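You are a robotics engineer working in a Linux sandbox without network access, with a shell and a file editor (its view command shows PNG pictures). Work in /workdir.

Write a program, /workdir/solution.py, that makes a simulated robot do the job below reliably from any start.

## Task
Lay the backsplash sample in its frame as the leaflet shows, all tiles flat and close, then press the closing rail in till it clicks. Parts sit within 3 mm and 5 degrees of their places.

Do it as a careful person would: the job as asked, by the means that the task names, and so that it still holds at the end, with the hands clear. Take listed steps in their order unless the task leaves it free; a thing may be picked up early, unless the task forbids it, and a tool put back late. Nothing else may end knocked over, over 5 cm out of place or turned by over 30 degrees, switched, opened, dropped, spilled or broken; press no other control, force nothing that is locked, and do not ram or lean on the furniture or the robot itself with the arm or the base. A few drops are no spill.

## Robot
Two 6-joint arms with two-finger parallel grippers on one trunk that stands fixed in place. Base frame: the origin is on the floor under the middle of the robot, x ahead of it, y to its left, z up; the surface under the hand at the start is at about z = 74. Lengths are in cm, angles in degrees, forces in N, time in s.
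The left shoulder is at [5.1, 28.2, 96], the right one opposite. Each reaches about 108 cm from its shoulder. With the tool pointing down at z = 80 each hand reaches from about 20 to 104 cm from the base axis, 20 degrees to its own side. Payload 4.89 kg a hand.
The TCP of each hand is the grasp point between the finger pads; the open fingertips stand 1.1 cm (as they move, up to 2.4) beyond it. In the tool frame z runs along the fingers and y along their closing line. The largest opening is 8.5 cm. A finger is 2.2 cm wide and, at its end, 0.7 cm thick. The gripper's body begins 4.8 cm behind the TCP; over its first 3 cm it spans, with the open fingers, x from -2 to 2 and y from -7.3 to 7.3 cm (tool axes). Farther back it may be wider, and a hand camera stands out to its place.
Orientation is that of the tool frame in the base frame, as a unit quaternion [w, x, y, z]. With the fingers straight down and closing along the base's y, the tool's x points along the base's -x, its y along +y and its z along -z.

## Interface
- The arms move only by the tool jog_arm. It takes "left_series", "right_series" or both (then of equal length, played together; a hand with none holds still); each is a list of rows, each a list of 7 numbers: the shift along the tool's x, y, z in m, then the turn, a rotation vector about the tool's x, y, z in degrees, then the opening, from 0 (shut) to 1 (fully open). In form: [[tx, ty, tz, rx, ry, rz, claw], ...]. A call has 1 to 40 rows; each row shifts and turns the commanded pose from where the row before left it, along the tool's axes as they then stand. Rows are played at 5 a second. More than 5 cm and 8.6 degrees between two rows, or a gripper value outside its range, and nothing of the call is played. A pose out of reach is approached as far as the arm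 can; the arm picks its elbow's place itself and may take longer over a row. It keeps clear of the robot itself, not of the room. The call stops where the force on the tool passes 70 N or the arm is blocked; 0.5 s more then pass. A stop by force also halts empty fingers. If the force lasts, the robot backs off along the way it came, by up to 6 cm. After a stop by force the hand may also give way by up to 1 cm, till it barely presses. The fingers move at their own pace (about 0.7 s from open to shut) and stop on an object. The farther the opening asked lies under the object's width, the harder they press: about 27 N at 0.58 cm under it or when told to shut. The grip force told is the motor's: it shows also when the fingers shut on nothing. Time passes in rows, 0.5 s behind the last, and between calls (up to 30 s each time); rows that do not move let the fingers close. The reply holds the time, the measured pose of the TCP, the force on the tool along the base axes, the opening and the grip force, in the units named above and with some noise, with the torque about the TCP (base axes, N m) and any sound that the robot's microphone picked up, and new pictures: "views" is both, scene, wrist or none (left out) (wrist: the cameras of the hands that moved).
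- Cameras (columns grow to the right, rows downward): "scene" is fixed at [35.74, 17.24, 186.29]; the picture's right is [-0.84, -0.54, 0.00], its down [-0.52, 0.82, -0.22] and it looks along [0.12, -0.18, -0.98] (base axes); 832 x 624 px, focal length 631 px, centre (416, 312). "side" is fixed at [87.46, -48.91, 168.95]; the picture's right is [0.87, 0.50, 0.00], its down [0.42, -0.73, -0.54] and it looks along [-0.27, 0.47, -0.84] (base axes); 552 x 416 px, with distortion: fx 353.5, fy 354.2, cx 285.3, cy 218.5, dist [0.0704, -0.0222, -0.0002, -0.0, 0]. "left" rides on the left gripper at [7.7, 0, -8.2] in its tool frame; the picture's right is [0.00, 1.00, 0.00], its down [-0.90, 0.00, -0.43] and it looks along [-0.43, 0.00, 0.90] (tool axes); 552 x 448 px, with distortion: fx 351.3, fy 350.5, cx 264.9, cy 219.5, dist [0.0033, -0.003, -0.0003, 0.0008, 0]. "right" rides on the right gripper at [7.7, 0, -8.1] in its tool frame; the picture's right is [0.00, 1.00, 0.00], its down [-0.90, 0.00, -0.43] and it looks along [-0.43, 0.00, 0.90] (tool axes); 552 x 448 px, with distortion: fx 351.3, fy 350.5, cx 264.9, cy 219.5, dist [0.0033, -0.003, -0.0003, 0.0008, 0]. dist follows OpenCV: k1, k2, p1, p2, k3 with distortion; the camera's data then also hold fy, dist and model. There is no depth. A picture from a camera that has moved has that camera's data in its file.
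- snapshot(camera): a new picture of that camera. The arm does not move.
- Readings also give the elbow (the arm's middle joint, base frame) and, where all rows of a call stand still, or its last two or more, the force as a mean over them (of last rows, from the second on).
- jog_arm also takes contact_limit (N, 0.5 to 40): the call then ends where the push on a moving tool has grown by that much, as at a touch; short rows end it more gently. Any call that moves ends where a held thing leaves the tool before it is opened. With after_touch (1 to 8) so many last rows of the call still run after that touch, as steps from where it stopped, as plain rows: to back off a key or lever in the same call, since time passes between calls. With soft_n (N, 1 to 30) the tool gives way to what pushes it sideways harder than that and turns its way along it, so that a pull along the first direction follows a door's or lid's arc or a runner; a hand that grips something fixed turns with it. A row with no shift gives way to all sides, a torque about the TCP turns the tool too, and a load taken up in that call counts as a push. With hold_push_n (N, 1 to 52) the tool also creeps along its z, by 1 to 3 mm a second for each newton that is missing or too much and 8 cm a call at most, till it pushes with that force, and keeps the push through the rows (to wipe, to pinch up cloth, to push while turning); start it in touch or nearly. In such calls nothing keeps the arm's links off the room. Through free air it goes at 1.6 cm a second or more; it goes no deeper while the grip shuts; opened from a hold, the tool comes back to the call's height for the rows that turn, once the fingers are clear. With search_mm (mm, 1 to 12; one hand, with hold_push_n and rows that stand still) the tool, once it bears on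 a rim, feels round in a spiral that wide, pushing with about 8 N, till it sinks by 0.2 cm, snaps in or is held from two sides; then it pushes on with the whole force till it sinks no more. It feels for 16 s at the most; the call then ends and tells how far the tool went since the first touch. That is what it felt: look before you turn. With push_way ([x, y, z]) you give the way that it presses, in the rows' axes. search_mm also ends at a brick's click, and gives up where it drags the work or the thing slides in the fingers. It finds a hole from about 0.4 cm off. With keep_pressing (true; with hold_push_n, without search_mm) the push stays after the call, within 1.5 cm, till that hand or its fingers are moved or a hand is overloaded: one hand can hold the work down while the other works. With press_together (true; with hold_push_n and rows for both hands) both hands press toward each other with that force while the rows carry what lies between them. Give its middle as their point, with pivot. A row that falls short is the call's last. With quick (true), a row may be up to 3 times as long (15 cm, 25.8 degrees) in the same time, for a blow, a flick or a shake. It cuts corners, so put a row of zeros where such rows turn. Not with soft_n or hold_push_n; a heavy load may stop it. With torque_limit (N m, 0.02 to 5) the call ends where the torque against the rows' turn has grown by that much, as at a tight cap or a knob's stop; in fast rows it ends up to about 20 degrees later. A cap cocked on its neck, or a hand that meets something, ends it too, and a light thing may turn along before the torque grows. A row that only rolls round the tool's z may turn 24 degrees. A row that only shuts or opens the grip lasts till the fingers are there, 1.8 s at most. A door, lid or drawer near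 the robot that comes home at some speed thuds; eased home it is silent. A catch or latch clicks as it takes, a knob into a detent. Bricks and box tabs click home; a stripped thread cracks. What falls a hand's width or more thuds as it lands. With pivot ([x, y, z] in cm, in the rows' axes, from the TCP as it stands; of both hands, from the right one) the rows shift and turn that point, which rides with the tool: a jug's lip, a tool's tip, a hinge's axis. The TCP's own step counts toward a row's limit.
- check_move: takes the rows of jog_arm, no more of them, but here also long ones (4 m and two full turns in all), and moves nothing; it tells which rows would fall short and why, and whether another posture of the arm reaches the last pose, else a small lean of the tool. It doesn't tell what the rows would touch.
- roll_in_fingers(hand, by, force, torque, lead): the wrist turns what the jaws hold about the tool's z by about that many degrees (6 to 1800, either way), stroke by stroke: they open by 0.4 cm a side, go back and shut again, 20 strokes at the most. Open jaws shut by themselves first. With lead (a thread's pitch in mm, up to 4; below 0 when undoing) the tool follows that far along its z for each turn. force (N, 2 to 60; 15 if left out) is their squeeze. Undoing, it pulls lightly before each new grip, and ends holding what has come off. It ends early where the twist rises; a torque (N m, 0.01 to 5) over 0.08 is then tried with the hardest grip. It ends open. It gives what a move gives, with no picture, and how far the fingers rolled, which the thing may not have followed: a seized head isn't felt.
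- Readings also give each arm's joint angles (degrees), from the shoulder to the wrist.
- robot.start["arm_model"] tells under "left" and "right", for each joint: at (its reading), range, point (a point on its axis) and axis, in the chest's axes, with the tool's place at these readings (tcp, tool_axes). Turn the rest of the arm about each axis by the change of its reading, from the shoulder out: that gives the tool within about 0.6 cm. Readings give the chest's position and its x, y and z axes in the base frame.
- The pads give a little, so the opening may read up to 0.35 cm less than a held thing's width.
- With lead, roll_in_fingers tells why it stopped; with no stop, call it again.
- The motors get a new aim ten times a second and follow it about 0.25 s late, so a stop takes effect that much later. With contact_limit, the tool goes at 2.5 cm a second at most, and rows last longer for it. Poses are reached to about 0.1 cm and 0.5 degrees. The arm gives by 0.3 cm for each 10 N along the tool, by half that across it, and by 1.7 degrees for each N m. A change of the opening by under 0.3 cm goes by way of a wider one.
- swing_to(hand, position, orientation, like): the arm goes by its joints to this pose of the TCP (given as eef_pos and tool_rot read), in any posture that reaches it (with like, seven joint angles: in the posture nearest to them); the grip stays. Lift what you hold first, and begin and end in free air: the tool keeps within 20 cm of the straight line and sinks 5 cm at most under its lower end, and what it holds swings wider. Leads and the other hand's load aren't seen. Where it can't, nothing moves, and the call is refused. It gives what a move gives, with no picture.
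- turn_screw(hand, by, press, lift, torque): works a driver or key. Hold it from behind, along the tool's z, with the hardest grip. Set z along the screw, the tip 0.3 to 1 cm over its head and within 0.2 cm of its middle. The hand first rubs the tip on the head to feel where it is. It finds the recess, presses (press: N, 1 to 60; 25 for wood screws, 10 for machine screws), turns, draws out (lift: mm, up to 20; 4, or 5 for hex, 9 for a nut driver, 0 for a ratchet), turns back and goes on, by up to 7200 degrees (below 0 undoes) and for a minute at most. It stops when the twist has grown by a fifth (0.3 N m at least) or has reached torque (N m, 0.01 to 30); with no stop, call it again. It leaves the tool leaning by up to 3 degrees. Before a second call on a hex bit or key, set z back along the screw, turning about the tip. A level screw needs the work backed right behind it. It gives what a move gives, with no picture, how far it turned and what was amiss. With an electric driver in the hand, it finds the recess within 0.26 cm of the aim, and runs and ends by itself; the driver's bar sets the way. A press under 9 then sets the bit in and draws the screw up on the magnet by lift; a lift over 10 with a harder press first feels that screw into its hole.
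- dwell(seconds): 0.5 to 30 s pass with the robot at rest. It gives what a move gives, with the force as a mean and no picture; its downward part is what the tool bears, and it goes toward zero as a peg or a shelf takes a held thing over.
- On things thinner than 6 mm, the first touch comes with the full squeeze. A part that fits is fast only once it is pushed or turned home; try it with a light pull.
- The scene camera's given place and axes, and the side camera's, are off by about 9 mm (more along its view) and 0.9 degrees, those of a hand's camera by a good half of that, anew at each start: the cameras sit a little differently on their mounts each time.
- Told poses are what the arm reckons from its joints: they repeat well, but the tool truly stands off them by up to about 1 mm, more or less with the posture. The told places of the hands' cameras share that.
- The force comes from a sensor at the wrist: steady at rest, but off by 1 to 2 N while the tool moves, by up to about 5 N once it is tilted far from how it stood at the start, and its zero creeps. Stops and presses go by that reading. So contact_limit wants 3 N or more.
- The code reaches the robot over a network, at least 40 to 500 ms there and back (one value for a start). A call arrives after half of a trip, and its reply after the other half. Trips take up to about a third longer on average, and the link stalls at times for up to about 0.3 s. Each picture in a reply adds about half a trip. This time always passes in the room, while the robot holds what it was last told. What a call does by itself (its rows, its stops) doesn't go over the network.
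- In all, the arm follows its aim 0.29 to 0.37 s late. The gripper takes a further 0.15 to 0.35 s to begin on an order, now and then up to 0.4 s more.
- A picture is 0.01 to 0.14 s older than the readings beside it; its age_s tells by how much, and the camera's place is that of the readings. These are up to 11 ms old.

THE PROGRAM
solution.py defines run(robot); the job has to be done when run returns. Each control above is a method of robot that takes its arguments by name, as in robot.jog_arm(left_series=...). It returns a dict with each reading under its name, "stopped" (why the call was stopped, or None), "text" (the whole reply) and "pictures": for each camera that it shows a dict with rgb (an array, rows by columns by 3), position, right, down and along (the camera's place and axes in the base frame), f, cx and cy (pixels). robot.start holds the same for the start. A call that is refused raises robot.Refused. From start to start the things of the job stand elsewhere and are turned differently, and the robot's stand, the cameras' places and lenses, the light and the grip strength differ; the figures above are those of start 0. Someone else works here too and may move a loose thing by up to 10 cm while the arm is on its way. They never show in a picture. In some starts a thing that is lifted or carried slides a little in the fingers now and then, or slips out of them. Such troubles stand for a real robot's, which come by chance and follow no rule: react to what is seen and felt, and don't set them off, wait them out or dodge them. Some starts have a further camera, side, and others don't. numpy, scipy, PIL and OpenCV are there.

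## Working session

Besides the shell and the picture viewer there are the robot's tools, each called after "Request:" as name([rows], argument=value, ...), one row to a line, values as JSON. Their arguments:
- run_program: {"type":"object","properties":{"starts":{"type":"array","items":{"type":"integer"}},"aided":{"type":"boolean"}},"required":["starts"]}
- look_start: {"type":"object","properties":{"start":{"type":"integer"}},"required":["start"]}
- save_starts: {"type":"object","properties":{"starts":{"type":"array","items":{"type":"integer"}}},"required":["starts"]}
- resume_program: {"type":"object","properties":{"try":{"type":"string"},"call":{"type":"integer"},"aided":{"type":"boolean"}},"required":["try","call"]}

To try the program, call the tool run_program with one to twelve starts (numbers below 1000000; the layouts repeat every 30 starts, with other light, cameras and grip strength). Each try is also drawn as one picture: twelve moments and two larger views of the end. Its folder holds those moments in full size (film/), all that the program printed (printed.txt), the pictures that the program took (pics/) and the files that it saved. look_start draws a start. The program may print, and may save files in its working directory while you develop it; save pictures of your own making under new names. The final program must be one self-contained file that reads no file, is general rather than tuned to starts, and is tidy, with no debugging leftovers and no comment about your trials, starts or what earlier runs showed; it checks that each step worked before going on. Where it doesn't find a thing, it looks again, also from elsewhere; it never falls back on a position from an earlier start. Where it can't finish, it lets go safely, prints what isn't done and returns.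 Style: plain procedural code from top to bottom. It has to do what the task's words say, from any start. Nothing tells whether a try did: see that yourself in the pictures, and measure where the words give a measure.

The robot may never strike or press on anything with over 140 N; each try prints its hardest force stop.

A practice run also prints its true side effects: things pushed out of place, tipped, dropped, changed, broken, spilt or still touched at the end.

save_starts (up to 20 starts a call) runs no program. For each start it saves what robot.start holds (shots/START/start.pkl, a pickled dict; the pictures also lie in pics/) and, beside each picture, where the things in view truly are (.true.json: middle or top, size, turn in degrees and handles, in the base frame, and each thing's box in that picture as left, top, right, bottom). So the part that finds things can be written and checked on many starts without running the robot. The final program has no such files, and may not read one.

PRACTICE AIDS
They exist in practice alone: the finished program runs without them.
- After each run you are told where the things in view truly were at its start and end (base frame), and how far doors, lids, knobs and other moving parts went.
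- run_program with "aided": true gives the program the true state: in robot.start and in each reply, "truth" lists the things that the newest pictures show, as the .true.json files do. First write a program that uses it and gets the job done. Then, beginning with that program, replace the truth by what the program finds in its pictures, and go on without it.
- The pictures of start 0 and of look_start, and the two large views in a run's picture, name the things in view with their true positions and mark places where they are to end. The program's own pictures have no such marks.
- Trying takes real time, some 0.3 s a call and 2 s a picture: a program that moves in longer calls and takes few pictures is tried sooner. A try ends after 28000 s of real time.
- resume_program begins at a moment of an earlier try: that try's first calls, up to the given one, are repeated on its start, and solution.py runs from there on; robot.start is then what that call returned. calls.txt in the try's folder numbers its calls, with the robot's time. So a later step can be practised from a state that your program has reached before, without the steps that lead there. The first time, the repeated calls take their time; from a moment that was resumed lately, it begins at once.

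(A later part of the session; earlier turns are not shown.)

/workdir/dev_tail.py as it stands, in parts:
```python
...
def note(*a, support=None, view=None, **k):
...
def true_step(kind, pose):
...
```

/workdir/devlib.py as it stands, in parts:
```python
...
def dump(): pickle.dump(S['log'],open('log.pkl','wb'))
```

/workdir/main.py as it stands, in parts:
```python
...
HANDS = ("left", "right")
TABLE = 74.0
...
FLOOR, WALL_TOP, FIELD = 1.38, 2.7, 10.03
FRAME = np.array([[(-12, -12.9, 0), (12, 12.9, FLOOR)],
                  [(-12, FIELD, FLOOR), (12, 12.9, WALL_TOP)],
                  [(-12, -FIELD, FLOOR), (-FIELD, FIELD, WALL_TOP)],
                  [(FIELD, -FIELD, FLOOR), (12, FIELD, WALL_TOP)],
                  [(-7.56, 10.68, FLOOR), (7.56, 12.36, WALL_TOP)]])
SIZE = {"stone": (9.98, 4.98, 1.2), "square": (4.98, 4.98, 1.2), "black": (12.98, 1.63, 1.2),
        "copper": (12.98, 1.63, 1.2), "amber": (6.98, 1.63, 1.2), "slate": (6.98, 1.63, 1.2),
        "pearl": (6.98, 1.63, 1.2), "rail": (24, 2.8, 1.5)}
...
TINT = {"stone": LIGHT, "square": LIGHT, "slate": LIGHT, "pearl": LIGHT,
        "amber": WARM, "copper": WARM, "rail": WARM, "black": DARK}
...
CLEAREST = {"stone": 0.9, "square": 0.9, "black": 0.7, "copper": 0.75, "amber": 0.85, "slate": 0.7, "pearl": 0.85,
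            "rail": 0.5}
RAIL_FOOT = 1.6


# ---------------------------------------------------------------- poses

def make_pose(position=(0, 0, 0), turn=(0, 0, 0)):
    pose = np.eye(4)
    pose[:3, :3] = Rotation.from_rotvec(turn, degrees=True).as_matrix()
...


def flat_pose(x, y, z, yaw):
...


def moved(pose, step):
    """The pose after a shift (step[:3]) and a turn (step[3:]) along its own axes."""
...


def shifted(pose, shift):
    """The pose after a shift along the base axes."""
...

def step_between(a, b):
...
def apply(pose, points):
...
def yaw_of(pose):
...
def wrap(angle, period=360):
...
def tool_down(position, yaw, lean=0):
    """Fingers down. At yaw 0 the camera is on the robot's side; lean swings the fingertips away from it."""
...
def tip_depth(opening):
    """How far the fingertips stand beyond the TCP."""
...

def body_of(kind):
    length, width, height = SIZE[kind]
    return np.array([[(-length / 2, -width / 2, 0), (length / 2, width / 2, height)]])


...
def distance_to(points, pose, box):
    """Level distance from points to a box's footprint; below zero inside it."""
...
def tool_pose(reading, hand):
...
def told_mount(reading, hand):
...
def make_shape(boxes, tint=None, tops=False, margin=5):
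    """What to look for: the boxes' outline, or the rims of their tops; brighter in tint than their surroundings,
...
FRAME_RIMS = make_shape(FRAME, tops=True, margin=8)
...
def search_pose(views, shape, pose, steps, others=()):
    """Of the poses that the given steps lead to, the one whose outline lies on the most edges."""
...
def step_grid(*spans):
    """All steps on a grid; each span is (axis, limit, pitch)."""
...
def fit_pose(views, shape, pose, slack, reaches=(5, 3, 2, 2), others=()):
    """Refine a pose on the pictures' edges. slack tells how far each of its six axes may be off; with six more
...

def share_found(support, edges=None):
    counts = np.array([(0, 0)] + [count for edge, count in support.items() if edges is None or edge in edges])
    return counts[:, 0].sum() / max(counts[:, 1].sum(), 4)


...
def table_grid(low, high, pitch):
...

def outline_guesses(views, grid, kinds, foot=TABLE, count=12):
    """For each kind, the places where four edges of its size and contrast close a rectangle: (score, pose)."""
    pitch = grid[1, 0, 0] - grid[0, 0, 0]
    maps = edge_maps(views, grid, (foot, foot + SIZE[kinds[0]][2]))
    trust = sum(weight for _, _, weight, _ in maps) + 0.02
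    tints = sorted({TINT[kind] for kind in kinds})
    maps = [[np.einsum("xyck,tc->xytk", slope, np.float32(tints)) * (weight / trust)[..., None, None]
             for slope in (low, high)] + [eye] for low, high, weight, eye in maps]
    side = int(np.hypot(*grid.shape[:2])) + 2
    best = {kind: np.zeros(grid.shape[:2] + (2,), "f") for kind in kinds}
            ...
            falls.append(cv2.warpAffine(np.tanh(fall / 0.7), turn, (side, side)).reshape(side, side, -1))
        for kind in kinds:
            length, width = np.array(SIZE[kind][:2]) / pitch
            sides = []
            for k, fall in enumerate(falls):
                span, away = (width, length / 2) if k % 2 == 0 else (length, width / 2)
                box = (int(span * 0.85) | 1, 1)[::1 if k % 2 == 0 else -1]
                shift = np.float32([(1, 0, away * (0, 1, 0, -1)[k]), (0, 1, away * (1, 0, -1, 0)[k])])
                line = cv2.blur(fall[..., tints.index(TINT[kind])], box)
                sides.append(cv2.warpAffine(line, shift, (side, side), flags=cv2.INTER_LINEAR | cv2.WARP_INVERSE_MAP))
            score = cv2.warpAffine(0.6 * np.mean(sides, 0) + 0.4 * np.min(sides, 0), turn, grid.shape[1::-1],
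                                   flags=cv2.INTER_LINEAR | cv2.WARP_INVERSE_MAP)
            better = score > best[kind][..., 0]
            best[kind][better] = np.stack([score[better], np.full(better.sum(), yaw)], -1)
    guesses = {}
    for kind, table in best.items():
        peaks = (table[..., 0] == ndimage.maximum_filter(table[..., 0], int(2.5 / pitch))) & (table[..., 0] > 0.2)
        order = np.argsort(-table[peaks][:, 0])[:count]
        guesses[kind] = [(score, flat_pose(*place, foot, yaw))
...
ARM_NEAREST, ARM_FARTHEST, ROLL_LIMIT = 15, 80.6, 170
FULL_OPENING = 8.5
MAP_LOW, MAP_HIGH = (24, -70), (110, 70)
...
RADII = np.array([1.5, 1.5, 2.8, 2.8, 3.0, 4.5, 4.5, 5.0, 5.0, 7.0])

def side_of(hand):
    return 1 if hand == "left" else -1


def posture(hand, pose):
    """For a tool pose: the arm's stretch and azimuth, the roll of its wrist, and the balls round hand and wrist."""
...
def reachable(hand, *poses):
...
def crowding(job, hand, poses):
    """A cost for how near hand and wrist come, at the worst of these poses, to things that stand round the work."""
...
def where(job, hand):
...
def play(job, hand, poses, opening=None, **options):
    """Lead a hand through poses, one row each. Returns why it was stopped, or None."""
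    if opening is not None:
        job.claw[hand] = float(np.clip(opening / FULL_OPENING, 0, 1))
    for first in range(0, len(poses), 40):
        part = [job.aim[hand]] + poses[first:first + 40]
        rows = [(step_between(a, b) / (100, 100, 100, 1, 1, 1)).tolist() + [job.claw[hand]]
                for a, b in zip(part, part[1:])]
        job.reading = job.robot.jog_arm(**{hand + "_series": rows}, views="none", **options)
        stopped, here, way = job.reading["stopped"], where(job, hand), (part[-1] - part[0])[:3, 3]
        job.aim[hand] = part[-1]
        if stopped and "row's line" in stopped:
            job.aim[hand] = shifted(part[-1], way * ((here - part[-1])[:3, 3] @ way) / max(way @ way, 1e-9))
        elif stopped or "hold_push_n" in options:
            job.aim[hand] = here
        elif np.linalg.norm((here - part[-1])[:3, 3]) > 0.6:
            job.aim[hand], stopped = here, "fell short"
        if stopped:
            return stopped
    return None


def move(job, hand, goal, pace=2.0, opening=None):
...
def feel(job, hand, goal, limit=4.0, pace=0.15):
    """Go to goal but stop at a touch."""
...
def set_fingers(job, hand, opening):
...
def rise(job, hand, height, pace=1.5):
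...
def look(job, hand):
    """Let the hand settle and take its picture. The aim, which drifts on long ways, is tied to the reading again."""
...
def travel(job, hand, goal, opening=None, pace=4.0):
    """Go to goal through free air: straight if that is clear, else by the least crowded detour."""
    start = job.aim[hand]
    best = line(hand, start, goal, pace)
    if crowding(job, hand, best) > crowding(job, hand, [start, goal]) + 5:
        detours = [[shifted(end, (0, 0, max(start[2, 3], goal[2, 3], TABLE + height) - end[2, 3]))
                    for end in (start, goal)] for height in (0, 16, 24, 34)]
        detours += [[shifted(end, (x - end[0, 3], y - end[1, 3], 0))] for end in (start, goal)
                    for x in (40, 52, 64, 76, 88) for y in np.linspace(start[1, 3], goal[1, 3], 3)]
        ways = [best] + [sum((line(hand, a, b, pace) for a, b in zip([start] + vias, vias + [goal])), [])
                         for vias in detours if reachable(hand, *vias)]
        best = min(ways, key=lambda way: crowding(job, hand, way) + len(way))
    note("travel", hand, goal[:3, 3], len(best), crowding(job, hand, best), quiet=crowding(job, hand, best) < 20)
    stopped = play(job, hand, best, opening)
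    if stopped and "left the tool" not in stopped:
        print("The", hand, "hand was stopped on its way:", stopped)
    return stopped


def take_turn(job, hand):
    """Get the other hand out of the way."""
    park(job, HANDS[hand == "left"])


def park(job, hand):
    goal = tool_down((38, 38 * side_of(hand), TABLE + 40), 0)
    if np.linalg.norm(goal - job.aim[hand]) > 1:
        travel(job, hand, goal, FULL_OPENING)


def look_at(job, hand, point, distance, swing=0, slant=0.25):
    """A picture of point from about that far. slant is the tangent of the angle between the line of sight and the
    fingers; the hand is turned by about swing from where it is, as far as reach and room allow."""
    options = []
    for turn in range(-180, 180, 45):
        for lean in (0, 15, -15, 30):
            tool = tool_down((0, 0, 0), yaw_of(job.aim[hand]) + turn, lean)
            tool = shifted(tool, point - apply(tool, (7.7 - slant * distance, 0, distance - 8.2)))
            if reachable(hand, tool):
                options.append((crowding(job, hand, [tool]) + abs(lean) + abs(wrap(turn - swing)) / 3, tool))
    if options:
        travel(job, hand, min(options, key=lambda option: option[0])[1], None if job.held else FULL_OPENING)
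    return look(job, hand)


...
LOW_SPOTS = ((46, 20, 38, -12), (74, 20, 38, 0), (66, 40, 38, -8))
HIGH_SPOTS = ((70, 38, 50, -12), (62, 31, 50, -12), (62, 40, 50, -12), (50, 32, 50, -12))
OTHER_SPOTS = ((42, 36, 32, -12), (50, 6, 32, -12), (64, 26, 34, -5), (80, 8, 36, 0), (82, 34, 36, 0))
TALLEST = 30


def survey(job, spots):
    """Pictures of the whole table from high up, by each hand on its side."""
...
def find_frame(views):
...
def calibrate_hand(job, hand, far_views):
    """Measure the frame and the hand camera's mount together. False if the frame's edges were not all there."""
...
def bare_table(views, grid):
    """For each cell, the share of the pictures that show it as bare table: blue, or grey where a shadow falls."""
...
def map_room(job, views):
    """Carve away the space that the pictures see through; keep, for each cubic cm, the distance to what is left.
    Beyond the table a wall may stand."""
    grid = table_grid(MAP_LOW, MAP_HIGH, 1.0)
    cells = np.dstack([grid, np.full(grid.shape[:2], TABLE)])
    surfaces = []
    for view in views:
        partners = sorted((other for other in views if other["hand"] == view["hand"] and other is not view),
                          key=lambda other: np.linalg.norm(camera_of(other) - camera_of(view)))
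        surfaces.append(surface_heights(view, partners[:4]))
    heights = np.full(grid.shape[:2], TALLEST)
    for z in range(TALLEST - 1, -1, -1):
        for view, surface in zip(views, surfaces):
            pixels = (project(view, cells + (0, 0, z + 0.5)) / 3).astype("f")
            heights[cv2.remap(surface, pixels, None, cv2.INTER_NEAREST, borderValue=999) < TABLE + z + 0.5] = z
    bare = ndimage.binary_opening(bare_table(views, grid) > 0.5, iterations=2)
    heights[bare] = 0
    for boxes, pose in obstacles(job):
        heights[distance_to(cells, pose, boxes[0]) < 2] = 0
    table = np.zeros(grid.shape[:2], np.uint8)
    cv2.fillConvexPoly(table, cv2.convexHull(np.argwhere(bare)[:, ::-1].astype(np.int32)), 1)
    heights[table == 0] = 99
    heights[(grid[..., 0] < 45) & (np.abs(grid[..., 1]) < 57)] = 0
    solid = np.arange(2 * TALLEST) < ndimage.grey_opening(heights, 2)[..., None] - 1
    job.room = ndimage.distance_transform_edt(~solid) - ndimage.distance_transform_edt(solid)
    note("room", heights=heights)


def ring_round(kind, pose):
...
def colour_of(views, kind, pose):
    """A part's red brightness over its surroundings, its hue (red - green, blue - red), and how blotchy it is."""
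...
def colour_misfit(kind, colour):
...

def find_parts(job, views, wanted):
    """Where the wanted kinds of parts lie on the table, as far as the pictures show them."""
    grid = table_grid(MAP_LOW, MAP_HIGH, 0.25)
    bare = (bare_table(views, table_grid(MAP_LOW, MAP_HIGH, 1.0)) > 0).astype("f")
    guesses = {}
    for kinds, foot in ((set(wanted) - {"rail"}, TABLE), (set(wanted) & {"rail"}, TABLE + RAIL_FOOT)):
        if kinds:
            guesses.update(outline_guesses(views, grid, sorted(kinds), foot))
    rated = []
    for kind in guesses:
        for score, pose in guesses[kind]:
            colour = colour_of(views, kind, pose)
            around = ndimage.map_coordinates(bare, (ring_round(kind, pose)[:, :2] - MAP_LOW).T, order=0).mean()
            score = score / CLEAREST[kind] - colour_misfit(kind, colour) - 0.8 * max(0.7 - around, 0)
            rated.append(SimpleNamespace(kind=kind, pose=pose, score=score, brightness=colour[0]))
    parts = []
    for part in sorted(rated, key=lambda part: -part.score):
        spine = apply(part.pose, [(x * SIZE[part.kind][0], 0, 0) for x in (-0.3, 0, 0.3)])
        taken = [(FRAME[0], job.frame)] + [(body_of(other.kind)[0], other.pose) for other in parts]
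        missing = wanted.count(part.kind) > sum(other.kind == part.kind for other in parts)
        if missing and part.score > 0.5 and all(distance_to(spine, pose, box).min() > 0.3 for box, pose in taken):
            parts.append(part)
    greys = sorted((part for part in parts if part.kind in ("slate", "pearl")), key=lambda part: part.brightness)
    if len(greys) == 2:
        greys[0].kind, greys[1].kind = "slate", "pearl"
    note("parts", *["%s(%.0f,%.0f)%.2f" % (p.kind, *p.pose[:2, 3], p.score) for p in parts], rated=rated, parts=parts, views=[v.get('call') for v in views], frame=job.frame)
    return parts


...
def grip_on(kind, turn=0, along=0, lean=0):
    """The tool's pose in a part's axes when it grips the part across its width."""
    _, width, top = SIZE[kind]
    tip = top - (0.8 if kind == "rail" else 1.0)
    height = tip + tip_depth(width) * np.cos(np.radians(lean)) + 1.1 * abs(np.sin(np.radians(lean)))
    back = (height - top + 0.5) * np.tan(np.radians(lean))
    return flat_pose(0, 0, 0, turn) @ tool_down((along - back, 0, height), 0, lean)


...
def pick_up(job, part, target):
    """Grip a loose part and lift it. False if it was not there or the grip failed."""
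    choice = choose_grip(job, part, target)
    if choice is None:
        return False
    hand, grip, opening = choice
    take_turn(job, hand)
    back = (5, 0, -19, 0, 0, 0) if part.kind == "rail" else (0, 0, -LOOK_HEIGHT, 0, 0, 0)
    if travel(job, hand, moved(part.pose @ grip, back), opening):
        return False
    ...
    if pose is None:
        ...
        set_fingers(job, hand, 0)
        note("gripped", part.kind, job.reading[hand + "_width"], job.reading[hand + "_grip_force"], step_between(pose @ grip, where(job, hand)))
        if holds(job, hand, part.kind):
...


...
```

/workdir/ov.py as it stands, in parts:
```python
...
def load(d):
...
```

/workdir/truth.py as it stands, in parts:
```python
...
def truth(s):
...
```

View /workdir/pics/a.png

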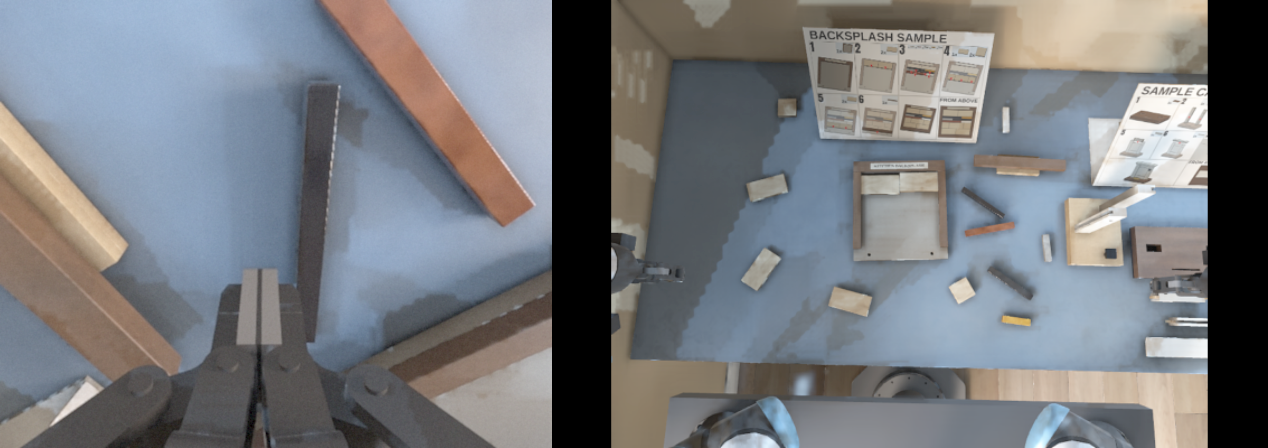

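```bash
cd /workdir && python3 - <<'E'
import re
def sub(f,a,b,n=1):
    s=open(f).read(); assert s.count(a)>=1,(f,a); open(f,'w').write(s.replace(a,b) if n==0 else s.replace(a,b,n))
A,B,C,D=['src/'+n+'.py' for n in('a_geometry','b_vision','c_arms','d_finding')]
sub(A,'''def body_of(kind):
    length, width, height = SIZE[kind]
''','''def make_part(kind, pose, **more):
    return SimpleNamespace(kind=kind, size=SIZE[kind], pose=pose, **more)


def body_of(part):
    length, width, height = part.size
''')
sub(B,'def outline_guesses(views, grid, kinds, foot=TABLE, count=12):\n    """For each kind, the places where four edges of its size and contrast close a rectangle: (score, pose)."""',
 'def outline_guesses(views, grid, kinds, foot, count=12, any_contrast=False):\n    """For each kind, the places where four edges of its size and contrast close a rectangle: (score, pose)."""')
sub(B,'''                line = cv2.blur(fall[..., tints.index(TINT[kind])], box)
                sides.append(cv2.warpAffine(line, shift, (side, side), flags=cv2.INTER_LINEAR | cv2.WARP_INVERSE_MAP))
''','''                edge = cv2.blur(fall[..., tints.index(TINT[kind])], box)
                sides.append(cv2.warpAffine(np.abs(edge) if any_contrast else edge, shift, (side, side),
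                                            flags=cv2.INTER_LINEAR | cv2.WARP_INVERSE_MAP))
''')
sub(B,'''def share_found(support, edges=None):
    counts = np.array([(0, 0)] + [count for edge, count in support.items() if edges is None or edge in edges])
    return counts[:, 0].sum() / max(counts[:, 1].sum(), 4)
''','''def share_found(support):
    found, sought = np.sum([(0, 0), *support.values()], 0)
    return found / max(sought, 4)


def found_both_ways(support, least):
    """The share found of the edges along x, or of those along y if that is less. Under least points don't count."""
    counts = [np.sum([(0, 0)] + [count for edge, count in support.items() if edge % 12 // 4 == axis], 0)
              for axis in (0, 1)]
    return min([found / sought for found, sought in counts if sought >= least], default=1.0)
''')
sub(C,'''def side_of(hand):''','''class Slipped(Exception):
    """The part in work has left the fingers, or is not where it was put. Its argument is where to look for it."""


def side_of(hand):''')
sub(C,'''    if opening is not None:
        job.claw''','''    holding = job.held and job.held.hand == hand
    if opening is not None and not holding:
        job.claw''')
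sub(C,'''        if stopped:
            return stopped
    return None
''','''        if holding and job.reading[hand + "_width"] < job.held.size[1] - 0.4:
            last_pose, job.held = here @ job.held.pose, None
            raise Slipped(last_pose)
        if stopped:
            return stopped
    return None
''')
sub(C,'''    if stopped and "left the tool" not in stopped:''','''    if stopped:''')
sub(C,'''None if job.held else FULL_OPENING)''','''FULL_OPENING)''')
sub(C,'''def take_turn(job, hand):
    """Get the other hand out of the way."""
''','''def take_turn(job, hand):
    """Get the other hand out of the way."""
    job.hand = hand
''')
s=open(D).read()
s=s[:s.index('def find_parts')]+'''def find_parts(job, views, wanted, lenient=False):
    """Where the wanted kinds of parts lie on the table, as far as the pictures show them. The lenient search also
    takes parts whose colour and surroundings are changed by a patch of light."""
    grid = table_grid(MAP_LOW, MAP_HIGH, 0.25)
    bare = (bare_table(views, table_grid(MAP_LOW, MAP_HIGH, 1.0)) > 0.4).astype("f")
    guesses = {}
    for kinds, foot in ((set(wanted) - {"rail"}, TABLE), (set(wanted) & {"rail"}, TABLE + RAIL_FOOT)):
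        if kinds:
            guesses.update(outline_guesses(views, grid, sorted(kinds), foot))
    rated = []
    for kind in guesses:
        for score, pose in guesses[kind]:
            colour = colour_of(views, kind, pose)
            around = ndimage.map_coordinates(bare, (ring_round(kind, pose)[:, :2] - MAP_LOW).T, order=0).mean()
            doubt = colour_misfit(kind, colour) + 0.8 * max(0.7 - around, 0)
            score = score / CLEAREST[kind] - (0.3 * min(doubt, 1.5) - 0.1 if lenient else doubt)
            if score > 0.5 and misses_at(job, pose) < 2 and headroom(job, pose) > -1:
                rated.append(make_part(kind, pose, score=score, brightness=colour[0], flat=True))
    parts = []
    for part in sorted(rated, key=lambda part: -part.score):
        spine = apply(part.pose, [(x * part.size[0], 0, 0) for x in (-0.3, 0, 0.3)])
        taken = [(FRAME, job.frame)] + [(body_of(other), other.pose) for other in parts]
        alike = GREYS if part.kind in GREYS else (part.kind,)
        missing = sum(kind in alike for kind in wanted) > sum(other.kind in alike for other in parts)
        if missing and all(distance_to(spine, pose, boxes[0]).min() > 0.3 for boxes, pose in taken):
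            parts.append(part)
    greys = sorted((part for part in parts if part.kind in GREYS), key=lambda part: part.brightness)
    if len(greys) == 2:
        greys[0].kind, greys[1].kind = GREYS
    note("parts", *["%s(%.0f,%.0f)%.2f" % (p.kind, *p.pose[:2, 3], p.score) for p in parts], rated=rated, parts=parts, views=[v.get('call') for v in views], frame=job.frame)
    return parts


def misses_at(job, pose):
    """How often a close look has found no part here."""
    return sum(np.linalg.norm((pose - missed)[:2, 3]) < 1.5 for missed in job.missed)


def headroom(job, pose):
    """How far the nearest mapped thing is from the space just over a part."""
    return ndimage.map_coordinates(job.room, (apply(pose, [(0, 0, 8)]) - (*MAP_LOW, TABLE)).T, order=1)[0]


def follow_frame(job, views, others):
    """Refit the frame in close pictures. False if it is no longer near where it was."""
    pose = job.frame
    for _ in range(2):
        pose, support = fit_pose(views, FRAME_RIMS, pose, (0.1, 0.1, 0, 0, 0, 0.5), (4, 3, 2), others)
        note("frame", step_between(job.frame, pose)[[0, 1, 5]], found_both_ways(support, 20), support=support, view=views[0], fits=[(FRAME_RIMS, pose)], others=others, before=job.frame)
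        if found_both_ways(support, 20) > 0.55:
            job.frame = pose
            return True
        pose = search_pose(views, FRAME_RIMS, job.frame, step_grid((0, 1, 0.07), (1, 1, 0.07), (5, 3, 0.5)), others)
    return False


def locate_frame(job, views):
    """Find the frame in a survey and measure it from close by with each hand."""
    job.frame = find_frame(views)
    note("found", job.frame[:2, 3], yaw_of(job.frame), frame=job.frame, views=[v.get('call') for v in views])
    return all(calibrate_hand(job, hand, views) for hand in HANDS[::-1])


def take_stock(job, views, lenient=False):
    job.loose = find_parts(job, views, [place.kind for place in PLACES[len(job.laid):]], lenient)


def look_again(job):
    """Survey the table anew, and from other spots too if a part is still missing."""
    views = survey(job, LOW_SPOTS)
    if not follow_frame(job, views, obstacles(job)[1:]):
        locate_frame(job, views)
    take_stock(job, views)
    if len(job.loose) + len(job.laid) < len(PLACES):
        views += survey(job, OTHER_SPOTS)
        take_stock(job, views)
    if len(job.loose) + len(job.laid) < len(PLACES):
        take_stock(job, views, lenient=True)


def find_fallen(job, kind, last_pose):
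    """Look from three sides for a part near where it was last; it may lie tilted, on its side or on other things."""
    point = np.r_[last_pose[:2, 3], TABLE + FLOOR]
    rise(job, job.hand, max(TABLE + 12 - job.aim[job.hand][2, 3], 0))
    views = [look_at(job, job.hand, point, 31, swing) for swing in (0, 90, 90)]
    follow_frame(job, views, obstacles(job)[1:])
    note("fallen", kind, last_pose[:3, 3], fallen=(kind, last_pose, [v['call'] for v in views], obstacles(job), job.frame))
    part = fit_fallen(views, kind, point, obstacles(job))
    if part:
        job.loose.append(part)


def fit_fallen(views, kind, point, known):
    return None


'''
s=s.replace('TALLEST = 30\n','TALLEST = 30\nGREYS = ("slate", "pearl")\n')
s=s.replace('''    for boxes, pose in obstacles(job):
        heights[distance_to(cells, pose, boxes[0]) < 2] = 0
''','''    heights[distance_to(cells, job.frame, FRAME[0]) < 2] = 0
''').replace("solid = np.arange(2 * TALLEST) < ndimage.grey_opening(heights, 2)[..., None] - 1","solid = np.arange(2 * TALLEST) < np.where(heights > 5, ndimage.grey_opening(heights, 2) - 1, 0)[..., None]")
open(D,'w').write(s)
sub(A,'''RAIL_FOOT = 1.6
''','''RAIL_FOOT = 1.6

# The leaflet's rows from the label on, each from left to right.
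PATTERN = (("stone", "stone"), ("black", "amber"), ("slate", "black"), ("copper", "pearl"),
           ("square", "stone", "square"), ("stone", "stone"))
JOINT = 0.015
''')
s=open(A).read().rstrip('\n')+'''


def list_places():
    """Each part in laying order, with its pose in the frame and whether it closes a row."""
    places, v = [], FIELD
    for row in PATTERN:
        u, width = -FIELD, SIZE[row[0]][1]
        v -= JOINT + width
        for index, kind in enumerate(row):
            length, last = SIZE[kind][0], index == len(row) - 1
            middle = FIELD - length / 2 if last else u + length / 2
            places.append(make_part(kind, flat_pose(middle, v + width / 2, FLOOR, 0), last=last))
            u += length
    return places + [make_part("rail", flat_pose(0, -11.5, FLOOR, 0), last=False)]


PLACES = list_places()


def obstacles(job, but=None):
    """The frame and all known parts, as (boxes, pose)."""
    return ([(FRAME, job.frame)] + [(body_of(part), job.frame @ part.pose) for part in job.laid]
            + [(body_of(part), part.pose) for part in job.loose if part is not but])


'''
open(A,'w').write(s)
E
git init -q 2>/dev/null; rm -f src/e_tiles.py; cat > src/e_picking.py <<'E'
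# ---------------------------------------------------------------- picking up and putting down

LOOK_BACK = (0, 0, -7.0, 0, 0, 0)
CARRY = WALL_TOP + 2.3
BEHIND = 1.8


def finger_room(things, tool, opening):
    """The least level distance from the fingers to things that stand higher than their tips."""
    tip = tip_depth(opening)
    points = apply(tool, [(x, side * (opening / 2 + out), tip - up) for x in (-1.1, 0, 1.1) for side in (-1, 1)
                          for out, up in ((0, 0), (0.7, 0), (1.3, 0.8))])
    return min(np.where(apply(np.linalg.inv(pose), points)[:, 2] < box[1, 2] - 0.3,
                        distance_to(points, pose, box), 9).min() for boxes, pose in things for box in boxes)


def grip_on(part, along=0, lean=0):
    """The tool's pose in a part's axes when it grips the part across its width."""
    _, width, top = part.size
    tip = top - (0.8 if part.kind == "rail" else 1.0)
    height = tip + tip_depth(width) * np.cos(np.radians(lean)) + 1.1 * abs(np.sin(np.radians(lean)))
    return tool_down((along - (height - top + 0.5) * np.tan(np.radians(lean)), 0, height), 0, lean)


def ways_to_lay(job, hand, grip, place):
    """The turns (0 or 180) in which a hand can bring a part to its place with this grip, each with a cost."""
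    target = job.frame @ place.pose
    if posture(hand, tool_down(target[:3, 3] + (0, 0, 6), 0)).stretch > ARM_FARTHEST:
        return []
    tools = {turn: [target @ flat_pose(0, -back, height, turn) @ grip for back in (0, BEHIND) for height in (0, 4)]
             for turn in (0, 180)}
    return [(crowding(job, hand, poses), turn) for turn, poses in tools.items() if reachable(hand, *poses)]


def choose_grip(job, part, place):
    """The best hand, way round, grip and opening for a part that is to go to a place, or None."""
    length, width, _ = part.size
    things, options = obstacles(job, part), []
    for lean in (0, 12, -12, 24, -24, -36):
        for along in (0, 0.2 * length, -0.2 * length):
            grip = grip_on(part, along, lean)
            laying = {hand: min(ways_to_lay(job, hand, grip, place) + [(200, 0)])[0] for hand in HANDS}
            for turn in range(0, 360, 90 if length == width else 180):
                pose = part.pose @ flat_pose(0, 0, 0, turn)
                tools = [pose @ grip, moved(pose @ grip, LOOK_BACK), shifted(pose @ grip, (0, 0, CARRY))]
                gap = next((gap for gap in (2.0, 1.2, 0.6) if finger_room(things, tools[0], width + gap) > gap / 6), 0)
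                for hand in HANDS:
                    if gap and reachable(hand, *tools):
                        arm = posture(hand, tools[0])
                        cost = (crowding(job, hand, tools) + laying[hand] + 4 * abs(lean) + 15 * abs(along)
                                - 20 * gap + abs(arm.roll) / 20 + arm.stretch / 2)
                        options.append((cost, hand, pose, grip, width + gap))
    if options: note("grip", part.kind, part.pose[:3, 3], *[(o[0], o[1], step_between(grip_on(part), o[3])[[0, 4]], o[4], crowding(job, o[1], [o[2] @ o[3]])) for o in [min(options, key=lambda option: option[0])]][0])
    return min(options, key=lambda option: option[0])[1:] if options else None


def refit_part(job, views, part):
    """Refine a part's pose in close pictures. False if it is not where it was."""
    others, free = obstacles(job, part), not part.flat or part.kind == "rail"
    shape = make_shape(body_of(part), TINT[part.kind] if part.flat else None)
    steps = step_grid((0, 1.0, 0.1), (1, 1.0, 0.1), (5, 8, 1)) * (1 if part.flat else 0.4)
    pose = search_pose(views, shape, part.pose, steps, others)
    pose, support = fit_pose(views, shape, pose, (0.5, 0.5, 0.3 * (len(views) > 1), 0, 0, 3), others=others)
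    if free:
        slack = (0.2, 0.2, 0.1 * (len(views) > 1), 0, 0, 1)
        pose, support = fit_pose(views, make_shape(shape.boxes), pose, slack, (3, 2, 2), others)
    note("refit", part.kind, step_between(part.pose, pose)[[0, 1, 2, 5]], found_both_ways(support, 2), true_step(part.kind, pose), support=support, view=views[-1], fits=[(shape, pose)])
    doubted = misses_at(job, part.pose) > 0 or not part.flat
    if share_found(support) < 0.4 or (found_both_ways(support, 2) < 0.45 and not doubted):
        job.missed.append(part.pose)
        return False
    part.pose = pose
    return True


def pick_up(job, part, place):
    """Grip a loose part and lift it. False if it was not there or the grip failed."""
    choice = choose_grip(job, part, place)
    if choice is None:
        return False
    hand, part.pose, grip, opening = choice
    take_turn(job, hand)
    views = []
    if part.kind == "rail":
        views.append(look_at(job, hand, part.pose[:3, 3], 26, yaw_of(part.pose) + 90 - yaw_of(job.aim[hand])))
    if travel(job, hand, moved(part.pose @ grip, LOOK_BACK), opening):
        return False
    if not refit_part(job, views + [look(job, hand)], part):
        return False
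    goal = part.pose @ grip
    move(job, hand, moved(goal, (0, 0, -2.0, 0, 0, 0)))
    feel(job, hand, goal, 5.0, 0.3)
    if step_between(goal, where(job, hand))[2] > -0.5:
        set_fingers(job, hand, 0)
        width, (length, *across) = job.reading[hand + "_width"], part.size
        across.sort(key=lambda size: abs(size - width))
        note("gripped", part.kind, width, job.reading[hand + "_grip_force"], step_between(goal, where(job, hand)))
        if abs(across[0] - width) < 0.25:
            grip = moved(grip, step_between(goal, where(job, hand)) * (1, 0, 1, 0, 1, 0))
            job.held = SimpleNamespace(kind=part.kind, size=(length, *across), pose=np.linalg.inv(grip), hand=hand,
                                       origin=part.pose, flat=part.flat and across[0] >= across[1])
            job.loose = [other for other in job.loose if other is not part]
            rise(job, hand, max(TABLE + CARRY - part.pose[2, 3], 2.5), 1.0)
            return True
        set_fingers(job, hand, opening)
    move(job, hand, moved(job.aim[hand], LOOK_BACK))
    job.missed.append(part.pose)
    return False


def held_pose(job):
    return where(job, job.held.hand) @ job.held.pose


def let_go(job):
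    held, job.held = job.held, None
    set_fingers(job, held.hand, held.size[1] + 0.55)
    move(job, held.hand, moved(job.aim[held.hand], (0, 0, -2.0, 0, 0, 0)), 0.7)


def free_spot(job, place):
    """A pose on the bare table for the held part, near where it came from, with room for the fingers round it and
    within reach of this hand and of one that can lay it."""
    held = job.held
    grid = table_grid(MAP_LOW, MAP_HIGH, 1.0)
    cells = np.dstack([grid, np.full(grid.shape[:2], TABLE)])
    room = np.min([job.room[..., 1] - 4] + [distance_to(cells, pose, boxes[0]) for boxes, pose in obstacles(job)], 0)
    if job.holder is not None:
        room = np.minimum(room, distance_to(cells, job.holder, HOLDER))
    outline = [(x, y, 0) for x in np.linspace(-0.5, 0.5, 7) * held.size[0]
               for y in np.linspace(-0.5, 0.5, 5) * (held.size[1] + 4)]
    grip, upright, options = np.linalg.inv(held.pose), grip_on(held), []
    layers = [hand for hand in HANDS if ways_to_lay(job, hand, upright, place)]
    for x, y in table_grid((38, -36), (82, 37), 2.0).reshape(-1, 2):
        for yaw in range(0, 360, 45):
            pose = flat_pose(x, y, TABLE, yaw)
            gap = ndimage.map_coordinates(room, (apply(pose, outline)[:, :2] - MAP_LOW).T, order=1).min()
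            if gap > 0.5 and reachable(held.hand, pose @ grip, shifted(pose @ grip, (0, 0, CARRY))):
                again = [crowding(job, hand, [pose @ upright]) for hand in layers if reachable(hand, pose @ upright)]
                options.append((crowding(job, held.hand, [pose @ grip]) + min(again + [300]) - 10 * min(gap, 5)
                                + np.linalg.norm((pose - held.origin)[:2, 3])
                                + abs(wrap(yaw - yaw_of(held.origin))) / 15, pose))
    return min(options, key=lambda option: option[0])[1] if options else held.origin


def put_down(job, place):
    """Set the held part down where it can be gripped afresh; the rail goes back where it stood."""
    held, hand, grip = job.held, job.held.hand, np.linalg.inv(job.held.pose)
    rise(job, hand, max(TABLE + CARRY + 0.7 - held_pose(job)[2, 3], 0), 1.0)
    spot = job.holder if held.kind == "rail" else free_spot(job, place)
    travel(job, hand, shifted(spot, (0, 0, TABLE + CARRY + 0.7 - spot[2, 3])) @ grip, pace=3.0)
    look(job, hand)
    feel(job, hand, shifted(spot, (0, 0, -0.6)) @ grip, 4.0, 0.25)
    height = held_pose(job)[2, 3] - spot[2, 3]
    note("put down", held.kind, spot[:3, 3], height, held.size)
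    let_go(job)
    rise(job, hand, 4.0)
    if height > 1.0:
        raise Slipped(spot)
    job.loose.append(make_part(held.kind, spot, flat=True))


def fetch(job, place):
    """Get a part for this place into a hand, in a grip in which it can be laid. False if that takes another go."""
    target = job.frame @ place.pose
    parts = [part for part in job.loose if part.kind == place.kind]
    part = min(parts, key=lambda part: np.linalg.norm((part.pose - target)[:2, 3]) + 99 * part.flat, default=None)
    if part is None or not pick_up(job, part, place):
        look_again(job)
        return False
    if job.held.kind == "rail" and job.holder is None:
        job.holder = job.held.origin
    if job.held.flat and ways_to_lay(job, job.held.hand, np.linalg.inv(job.held.pose), place):
        return True
    put_down(job, place)
    return False


E
cat > src/f_laying.py <<'E'
# ---------------------------------------------------------------- laying tiles

def bring_over(job, place, tool_at):
    """Carry the held part to tool_at(turn) and refit the frame from there. Returns the turn, or None."""
    held, outward = job.held, job.frame[:3, 0] * (1 if place.last else -1)
    ways = ways_to_lay(job, held.hand, np.linalg.inv(held.pose), place)
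    _, turn = min(ways, key=lambda way: way[0] - 10 * tool_at(way[1])[:3, 0] @ outward)
    if travel(job, held.hand, tool_at(turn), pace=3.0):
        return None
    view = look(job, held.hand)
    note("held", held.kind, true_step(held.kind, held_pose(job)))
    return turn if follow_frame(job, [view], obstacles(job)[1:] + [(body_of(held), held_pose(job))]) else None


def set_in(job, place, attempt):
    """Put the held tile on the frame's floor, a finger's room behind its place and against the side it abuts.
    The tile that closes a wide row dips one end first and is levelled once that end touches its neighbour
    (or, at every other attempt, the wall). Returns where the tile lies in the frame, or None if it is still held."""
    held, hand = job.held, job.held.hand
    length, width, _ = held.size
    tight = place.last and width > BEHIND
    side = 1 if place.last and (attempt % 2 or not tight) else -1
    dip, height = (np.degrees(0.75 / length), 0.8) if tight else (0, 0.45)

    def tool_at(turn, gap=0.5, height=CARRY - FLOOR, dip=0):
        end = shifted(place.pose, (side * (length / 2 - gap), -BEHIND, height)) @ make_pose(turn=(0, side * dip, 0))
        return job.frame @ end @ flat_pose(-side * length / 2, 0, 0, turn) @ np.linalg.inv(held.pose)

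    turn = bring_over(job, place, tool_at)
    if turn is None:
        return None
    move(job, hand, tool_at(turn, 0.5, 2.2, dip), 0.7)
    if feel(job, hand, tool_at(turn, 0.5, height, dip), 4.0, 0.2):
        note("early", step_between(tool_at(turn, 0, 0) @ held.pose, held_pose(job)), true_step(held.kind, held_pose(job)))
        return None
    for _ in range(2):
        touched = feel(job, hand, tool_at(turn, -0.9, height, dip), 3.5, 0.06)
        gap = side * (tool_at(turn, 0, height, dip) - job.aim[hand])[:3, 3] @ job.frame[:3, 0]
        note("nudged", gap, bool(touched), job.reading[hand + "_wrist_force"])
        if gap < 0.15:
            break
    if not touched or (tight and feel(job, hand, tool_at(turn, gap, height - 0.1), 5.0, 0.06)):
        note("not level", step_between(tool_at(turn, 0, 0) @ held.pose, held_pose(job)), job.reading[hand + "_wrist_force"])
        move(job, hand, shifted(job.aim[hand], -0.1 * side * job.frame[:3, 0]))
        return None
    feel(job, hand, tool_at(turn, gap + 0.02, -0.3), 4.0, 0.12)
    lying = np.linalg.inv(job.frame) @ held_pose(job)
    note("landed", lying[:3, 3] - place.pose[:3, 3], bool(job.reading["stopped"]), job.reading[hand + "_wrist_force"])
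    let_go(job)
    return flat_pose(place.pose[0, 3], lying[1, 3], FLOOR, 0)


def push_home(job, place, lying):
    """Push a tile from behind, with the edges of both fingers, up to the row before it."""
    hand, (length, width, _) = job.hand, place.size
    opening = min(length - 3.8, 7.0)

    def tool_at(v, height, turn):
        return job.frame @ tool_down((lying[0, 3], v - width / 2 - 1.1, FLOOR + height + tip_depth(opening)), turn)

    start, end = lying[1, 3] - 0.5, place.pose[1, 3]
    ways = {turn: [tool_at(start, 2.4, turn), tool_at(end, 0, turn)] for turn in (90, -90)}
    turn = min(ways, key=lambda turn: crowding(job, hand, ways[turn]) - turn / 90
               + 999 * (not reachable(hand, *ways[turn])))
    move(job, hand, tool_at(start, 2.4, turn), 3.0, opening)
    if not feel(job, hand, tool_at(start, 0.3, turn), 5.0, 0.3):
        for _ in range(3):
            short = (tool_at(end, 0.3, turn) - where(job, hand))[:3, 3] @ job.frame[:3, 1]
            if short < 0.04 or feel(job, hand, shifted(job.aim[hand], short * job.frame[:3, 1]), 9.0, 0.2):
                break
        note("pushed", step_between(tool_at(end, 0.3, turn), where(job, hand)), bool(job.reading["stopped"]), job.reading[hand + "_wrist_force"])
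        move(job, hand, shifted(job.aim[hand], -0.4 * job.frame[:3, 1]))
    rise(job, hand, 3.0)


def measure_tile(job, place, swing):
    """Where a tile lies in the frame, seen from straight over its free edge; None if it is not near its place."""
    edge = apply(job.frame @ place.pose, (-0.3 * place.pose[0, 3], -place.size[1] / 2, 0))
    view = look_at(job, job.hand, edge, 27, swing, 0.03)
    shape = make_shape(body_of(place))
    follow_frame(job, [view], obstacles(job)[1:] + [(shape.boxes, job.frame @ place.pose)])
    steps = step_grid((1, 0.6, 0.05), (5, 4, 1)) - (0, 0.35, 0, 0, 0, 0)
    pose = search_pose([view], shape, job.frame @ place.pose, steps, [(FRAME, job.frame)])
    pose, support = fit_pose([view], shape, pose, (0.1, 0.2, 0, 0, 0, 1.5), (3, 2, 2), [(FRAME, job.frame)])
    note("check", place.kind, step_between(job.frame @ place.pose, pose)[[0, 1, 5]], true_step(place.kind, job.frame @ place.pose), support=support, view=view, fits=[(shape, pose)], place=place, laid=list(job.laid), frame=job.frame)
    return np.linalg.inv(job.frame) @ pose if share_found(support) > 0.45 else None


def lay_tile(job, place, attempt):
    """Set the held tile in, push it home and see that it is there. False if it had to be put down again."""
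    lying = set_in(job, place, attempt)
    if lying is None:
        put_down(job, place)
        view = look_at(job, job.hand, job.frame[:3, 3], 34)
        if not follow_frame(job, [view], obstacles(job)[1:]):
            look_again(job)
        return False
    for tolerance in (0.17, 0.22, 0.28):
        push_home(job, place, lying)
        seen = measure_tile(job, place, 0)
        seen = measure_tile(job, place, 90) if seen is None else seen
        off = step_between(place.pose, lying if seen is None else seen)
        if abs(off[1]) < tolerance and abs(off[5]) < 10 * tolerance and abs(off[0]) < 0.28:
            return True
        lying = shifted(place.pose, (0, min(off[1] - np.radians(abs(off[5])) * place.size[0] / 2, 0), 0))
    raise Slipped(job.frame @ place.pose)


# ---------------------------------------------------------------- the closing rail

def fit_rail(job, place, attempt):
    held, hand = job.held, job.held.hand

    def tool_at(turn, height=CARRY - FLOOR + 0.7):
        return job.frame @ place.pose @ flat_pose(0, 0, height, turn) @ np.linalg.inv(held.pose)

    turn = bring_over(job, place, tool_at)
    move(job, hand, tool_at(turn, 2.2), 0.7)
    feel(job, hand, tool_at(turn, 0.55), 5.0, 0.1)
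    note("rail landed", step_between(tool_at(turn, 0) @ held.pose, held_pose(job)), job.reading["stopped"])
    look(job, hand)
    return True


E
rm -f src/f_rail.py; cat > src/g_run.py <<'E'
# ---------------------------------------------------------------- the job

def get_bearings(job):
    """Find the frame, the things that stand round it and the parts. False if the frame was not found."""
    for hand in HANDS:
        rise(job, hand, TABLE + 36 - job.aim[hand][2, 3], 4.0)
    views = survey(job, LOW_SPOTS + HIGH_SPOTS)
    if not locate_frame(job, views) and not locate_frame(job, views + survey(job, OTHER_SPOTS)):
        return False
    map_room(job, views)
    take_stock(job, views)
    if len(job.loose) < len(PLACES):
        look_again(job)
    return True


def fill_place(job, place):
    """Fetch a part and fit it in its place, starting over where it slips or does not go in."""
    fit = fit_rail if place.kind == "rail" else lay_tile
    for attempt in range(10):
        checkpoint(job)
        try:
            if fetch(job, place) and fit(job, place, attempt):
                return True
        except Slipped as slip:
            print("Looking for the", place.kind, "part, which is not where it should be.")
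            find_fallen(job, place.kind, slip.args[0])
    return False


def run(robot):
    start = robot.start
    job = SimpleNamespace(robot=robot, reading=start, hand=None, held=None, frame=None, room=None, holder=None,
                          loose=[], laid=[], missed=[], aim={hand: tool_pose(start, hand) for hand in HANDS},
                          claw={hand: 1.0 for hand in HANDS},
                          mounts={hand: told_mount(start, hand) for hand in HANDS})
    if get_bearings(job):
        for place in PLACES:
            if not fill_place(job, place):
                break
            job.laid.append(place)
    left_out = [place.kind for place in PLACES[len(job.laid):]]
    print("Not done: " + ", ".join(left_out) if left_out else "All tiles are laid and the rail is in.")
E
sed -i 's/^RAIL_FOOT = 1.6/RAIL_FOOT = 1.6\nHOLDER = np.array([(-5.5, -2.5, -RAIL_FOOT), (5.5, 2.5, 0)])/' src/a_geometry.py
./build.sh; python3 -m pyflakes main.py 2>/dev/null | grep -v "'note'\|true_step\|checkpoint" ; python3 -c "
import truth
print([t for s in (0,8,28,41) for t in truth.truth(s) if 'holder' in t['name'] or 'rail' in t['name']])"; rm -rf .git
```

```text
[{'name': 'closing rail', 'centre': [74.1, -26.4, 75.9], 'size': [24.0, 2.8, 2.5], 'yaw': -99.0, 'tilt': 0, 'foot_top_z': [74.7, 77.2]}, {'name': 'closing rail', 'centre': [77.6, -27.8, 75.9], 'size': [24.0, 2.8, 2.5], 'yaw': -90.0, 'tilt': 0, 'foot_top_z': [74.7, 77.2]}, {'name': 'closing rail', 'centre': [73.1, -22.3, 75.2], 'size': [24.0, 2.8, 2.5], 'yaw': 73.0, 'tilt': 0, 'foot_top_z': [74.0, 76.5]}, {'name': 'closing rail', 'centre': [70.4, -24.3, 75.9], 'size': [24.0, 2.8, 2.5], 'yaw': -106.0, 'tilt': 0, 'foot_top_z': [74.7, 77.2]}, {'name': 'rail holder', 'centre': [70.4, -24.3, 74.8], 'size': [11.0, 5.0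, 1.6], 'yaw': -106.0, 'tilt': 0, 'foot_top_z': [74.0, 75.6]}]
```

```bash
cd /workdir && cat > dev_tail.py <<'E'


# ================================================================ development wrapper
import pickle, traceback, time, copy, os
np.set_printoptions(precision=2, suppress=True, linewidth=220)
DEV = SimpleNamespace(calls=[], notes=[], truth=[], job=None, t=0, points={}, base=0)
def kind_of(n):
    return {'stone tile': 'stone', 'square stone tile': 'square', 'closing rail': 'rail'}.get(n, n.split()[0] if 'strip' in n else n)
def note(*a, support=None, view=None, quiet=False, **k):
    if quiet: return
    s = '' if support is None else ' sup %.2f ' % share_found(support) + ' '.join('%d:%d/%d' % (e, g, n) for e, (g, n) in support.items())
    line_ = '#%d t%.0f ' % (DEV.base + len(DEV.calls) - 1, DEV.t) + ' '.join(str(np.round(x, 2)) if isinstance(x, (float, np.ndarray)) else str(x) for x in a) + s
    DEV.notes.append(dict(text=line_, call=None if view is None else view['call'], mounts=dict(DEV.job.mounts) if DEV.job else None, **k))
    open('notes.txt', 'a').write(line_ + '\n')
def checkpoint(job):
    DEV.points[DEV.base + len(DEV.calls) - 1] = copy.deepcopy({k: v for k, v in vars(job).items() if k not in ('robot', 'reading', 'room')})
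    note('checkpoint', len(job.laid))
class Spy:
    def __init__(s, robot): s.r = robot; s.start = robot.start; s.Refused = robot.Refused; s.keep('start', {}, robot.start)
    def keep(s, name, kw, r):
        DEV.t = r['t']
        DEV.calls.append(dict({k: v for k, v in r.items() if k != 'pictures'}, name=name, kw=kw, pictures={c: {k: v for k, v in p.items() if k != 'rgb'} for c, p in r['pictures'].items()}))
        for t in r.get('truth', []):
            if len(DEV.calls) < 50 and not any(o['name'] == t['name'] and np.hypot(*(np.array(o['centre']) - t['centre'])[:2]) < 1 for o in DEV.truth): DEV.truth.append(t)
        extra = [l for l in r['text'].split('\n') if any(w in l for w in ('leant', 'heard', 'sound', 'click', 'thud', 'left the tool'))]
        if extra and name != 'start': note('SAID', *[l[:150] for l in extra])
        return r
    def __getattr__(s, name): return lambda **kw: s.keep(name, kw, getattr(s.r, name)(**kw))
_look = look
def look(job, hand):
    DEV.job = job; v = _look(job, hand); v['call'] = len(DEV.calls) - 1; return v
def true_step(kind, pose):
    T = [t for t in DEV.calls[-1].get('truth', []) if kind_of(t['name']) == kind]
    if not T: return ''
    c = apply(pose, (0, 0, SIZE[kind][2] / 2 - 0.5 * (kind == 'rail'))); t = min(T, key=lambda t: np.linalg.norm(c - t['centre']))
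    return 'true%s y%.1f tilt%s' % (np.round((t['centre'] - c) @ pose[:3, :3], 2), wrap(t['yaw'] - yaw_of(pose), 90), t['tilt'])
def restored(robot, run_dir, call):
    points, room = pickle.load(open('/workdir/runs/%s/points.pkl' % run_dir, 'rb'))
    DEV.base = call
    DEV.job = SimpleNamespace(robot=robot, reading=robot.start, room=room, **points[call])
    return DEV.job
def carry_on(job):
    for place in PLACES[len(job.laid):]:
        if not fill_place(job, place): break
        job.laid.append(place)
    print('laid', len(job.laid))
_run = run
def run(robot):
    try: globals().get('experiment', _run)(Spy(robot))
    except Exception: print(traceback.format_exc()[-700:])
    finally:
        pickle.dump((DEV.calls, DEV.notes, DEV.truth), open('log.pkl', 'wb'))
        pickle.dump((DEV.points, DEV.job.room.astype('f') if DEV.job and DEV.job.room is not None else None), open('points.pkl', 'wb'))
E
cat > build.sh <<'E'
#!/bin/bash
# build.sh [final | experiment-file]
cd /workdir; cat src/[a-y]_*.py > main.py
if [ "$1" = final ]; then python3 strip.py; else cat main.py dev_tail.py $1 > solution.py; fi
E
./build.sh; cat > t22.py <<'E'
"""offline: grips chosen on the saved rooms, with true clearance from the stiles"""
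from t19 import *
import main
L=[]
main.note=lambda *a,**k:L.append(a)
main.true_step=lambda *a:''
R=pickle.load(open('rooms.pkl','rb'))
for d,(job,T,H) in R.items():
    solid=np.arange(60)<np.where(H>5,ndimage.grey_opening(H,2)-1,0)[...,None]
    job.room=ndimage.distance_transform_edt(~solid)-ndimage.distance_transform_edt(solid)
    job.loose=[make_part(kind_of(t['name']),flat_pose(*t['centre'][:2],74+1.6*('rail' in t['name']),t['yaw']),flat=True) for t in T if kind_of(t['name']) in SIZE]
    job.laid=[]; out=[]; t0=time.time()
    st=[t for t in T if 'stile' in t['name'] and t['foot_top_z'][1]>90]
    for place in PLACES:
        target=job.frame@place.pose
        part=min([p for p in job.loose if p.kind==place.kind],key=lambda p:np.linalg.norm((p.pose-target)[:2,3]))
        c=choose_grip(job,part,place)
        if c is None: out.append('NONE %s'%part.kind)
        else:
            hand,pose,grip,op=c; a=L[-1]; w=ways_to_lay(job,hand,grip,place); lay=min(w)[0] if w else 999
            B=posture(hand,pose@grip).balls
            cl=min([(np.linalg.norm(B-np.c_[np.tile(np.add(s['centre'][:2],o),(len(B),1)),np.minimum(B[:,2],96)],axis=1)-RADII-1.5).min() for s in st[:1] for o in((0,0),(5,-6.5))]+[99])
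            if abs(a[5][1])>1 or a[7]>10 or lay>10 or cl<2 or op-part.size[1]<1.9: out.append('%s(%.0f,%.0f)%s ln%.0f g%.1f cr%.0f lay%.0f st%.1f'%(part.kind,*pose[:2,3],hand[0],a[5][1],op-part.size[1],a[7],lay,cl))
        job.loose.remove(part) if False else job.loose.__setitem__(slice(None),[p for p in job.loose if p is not part]); job.laid.append(place)
    print(d[4:],'%.0fs'%(time.time()-t0),' | '.join(out))
E
python3 t22.py
```

```text
start12 1s stone(60,15)l ln0 g2.0 cr0 lay21 st61.6 | black(68,-31)r ln0 g2.0 cr19 lay0 st1.6
start13 1s amber(67,-40)r ln0 g2.0 cr0 lay0 st1.5 | square(72,-43)r ln-12 g2.0 cr1 lay0 st0.6
start17 1s stone(67,26)l ln0 g2.0 cr0 lay22 st65.0 | stone(54,-0)r ln0 g2.0 cr0 lay23 st27.6 | slate(82,-40)r ln12 g2.0 cr18 lay0 st-0.8 | black(73,-29)r ln0 g2.0 cr5 lay0 st0.8 | square(98,-35)r ln-12 g2.0 cr0 lay0 st4.4
start19 1s square(70,-38)r ln12 g2.0 cr0 lay0 st0.8
start2 1s amber(61,-35)r ln0 g2.0 cr49 lay0 st0.2 | square(76,-38)r ln12 g2.0 cr0 lay0 st-1.9
start26 1s pearl(41,-44)r ln-12 g2.0 cr0 lay0 st6.0 | square(64,-35)l ln-12 g2.0 cr0 lay0 st7.4
start27 1s amber(53,-41)r ln0 g2.0 cr12 lay0 st2.9 | slate(42,-41)r ln0 g2.0 cr22 lay0 st7.5 | pearl(66,-44)r ln12 g2.0 cr15 lay0 st-1.9
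start37 1s slate(64,-34)r ln0 g2.0 cr23 lay0 st1.6 | copper(40,-43)r ln-12 g2.0 cr0 lay0 st16.7 | pearl(65,-44)r ln0 g2.0 cr4 lay0 st0.7 | stone(53,41)l ln0 g2.0 cr16 lay0 st84.3
start41 1s black(61,-20)r ln0 g2.0 cr0 lay0 st1.1 | square(83,-32)r ln0 g2.0 cr10 lay0 st6.6
start5 1s slate(73,-33)l ln-24 g2.0 cr0 lay0 st5.4 | stone(57,52)l ln0 g2.0 cr18 lay0 st82.8
start54 1s slate(64,-36)r ln0 g2.0 cr15 lay0 st0.6
start8 1s stone(74,22)l ln0 g2.0 cr0 lay23 st62.5 | pearl(69,-33)r ln12 g2.0 cr24 lay0 st0.1 | square(71,-42)r ln0 g2.0 cr81 lay0 st-1.8
```

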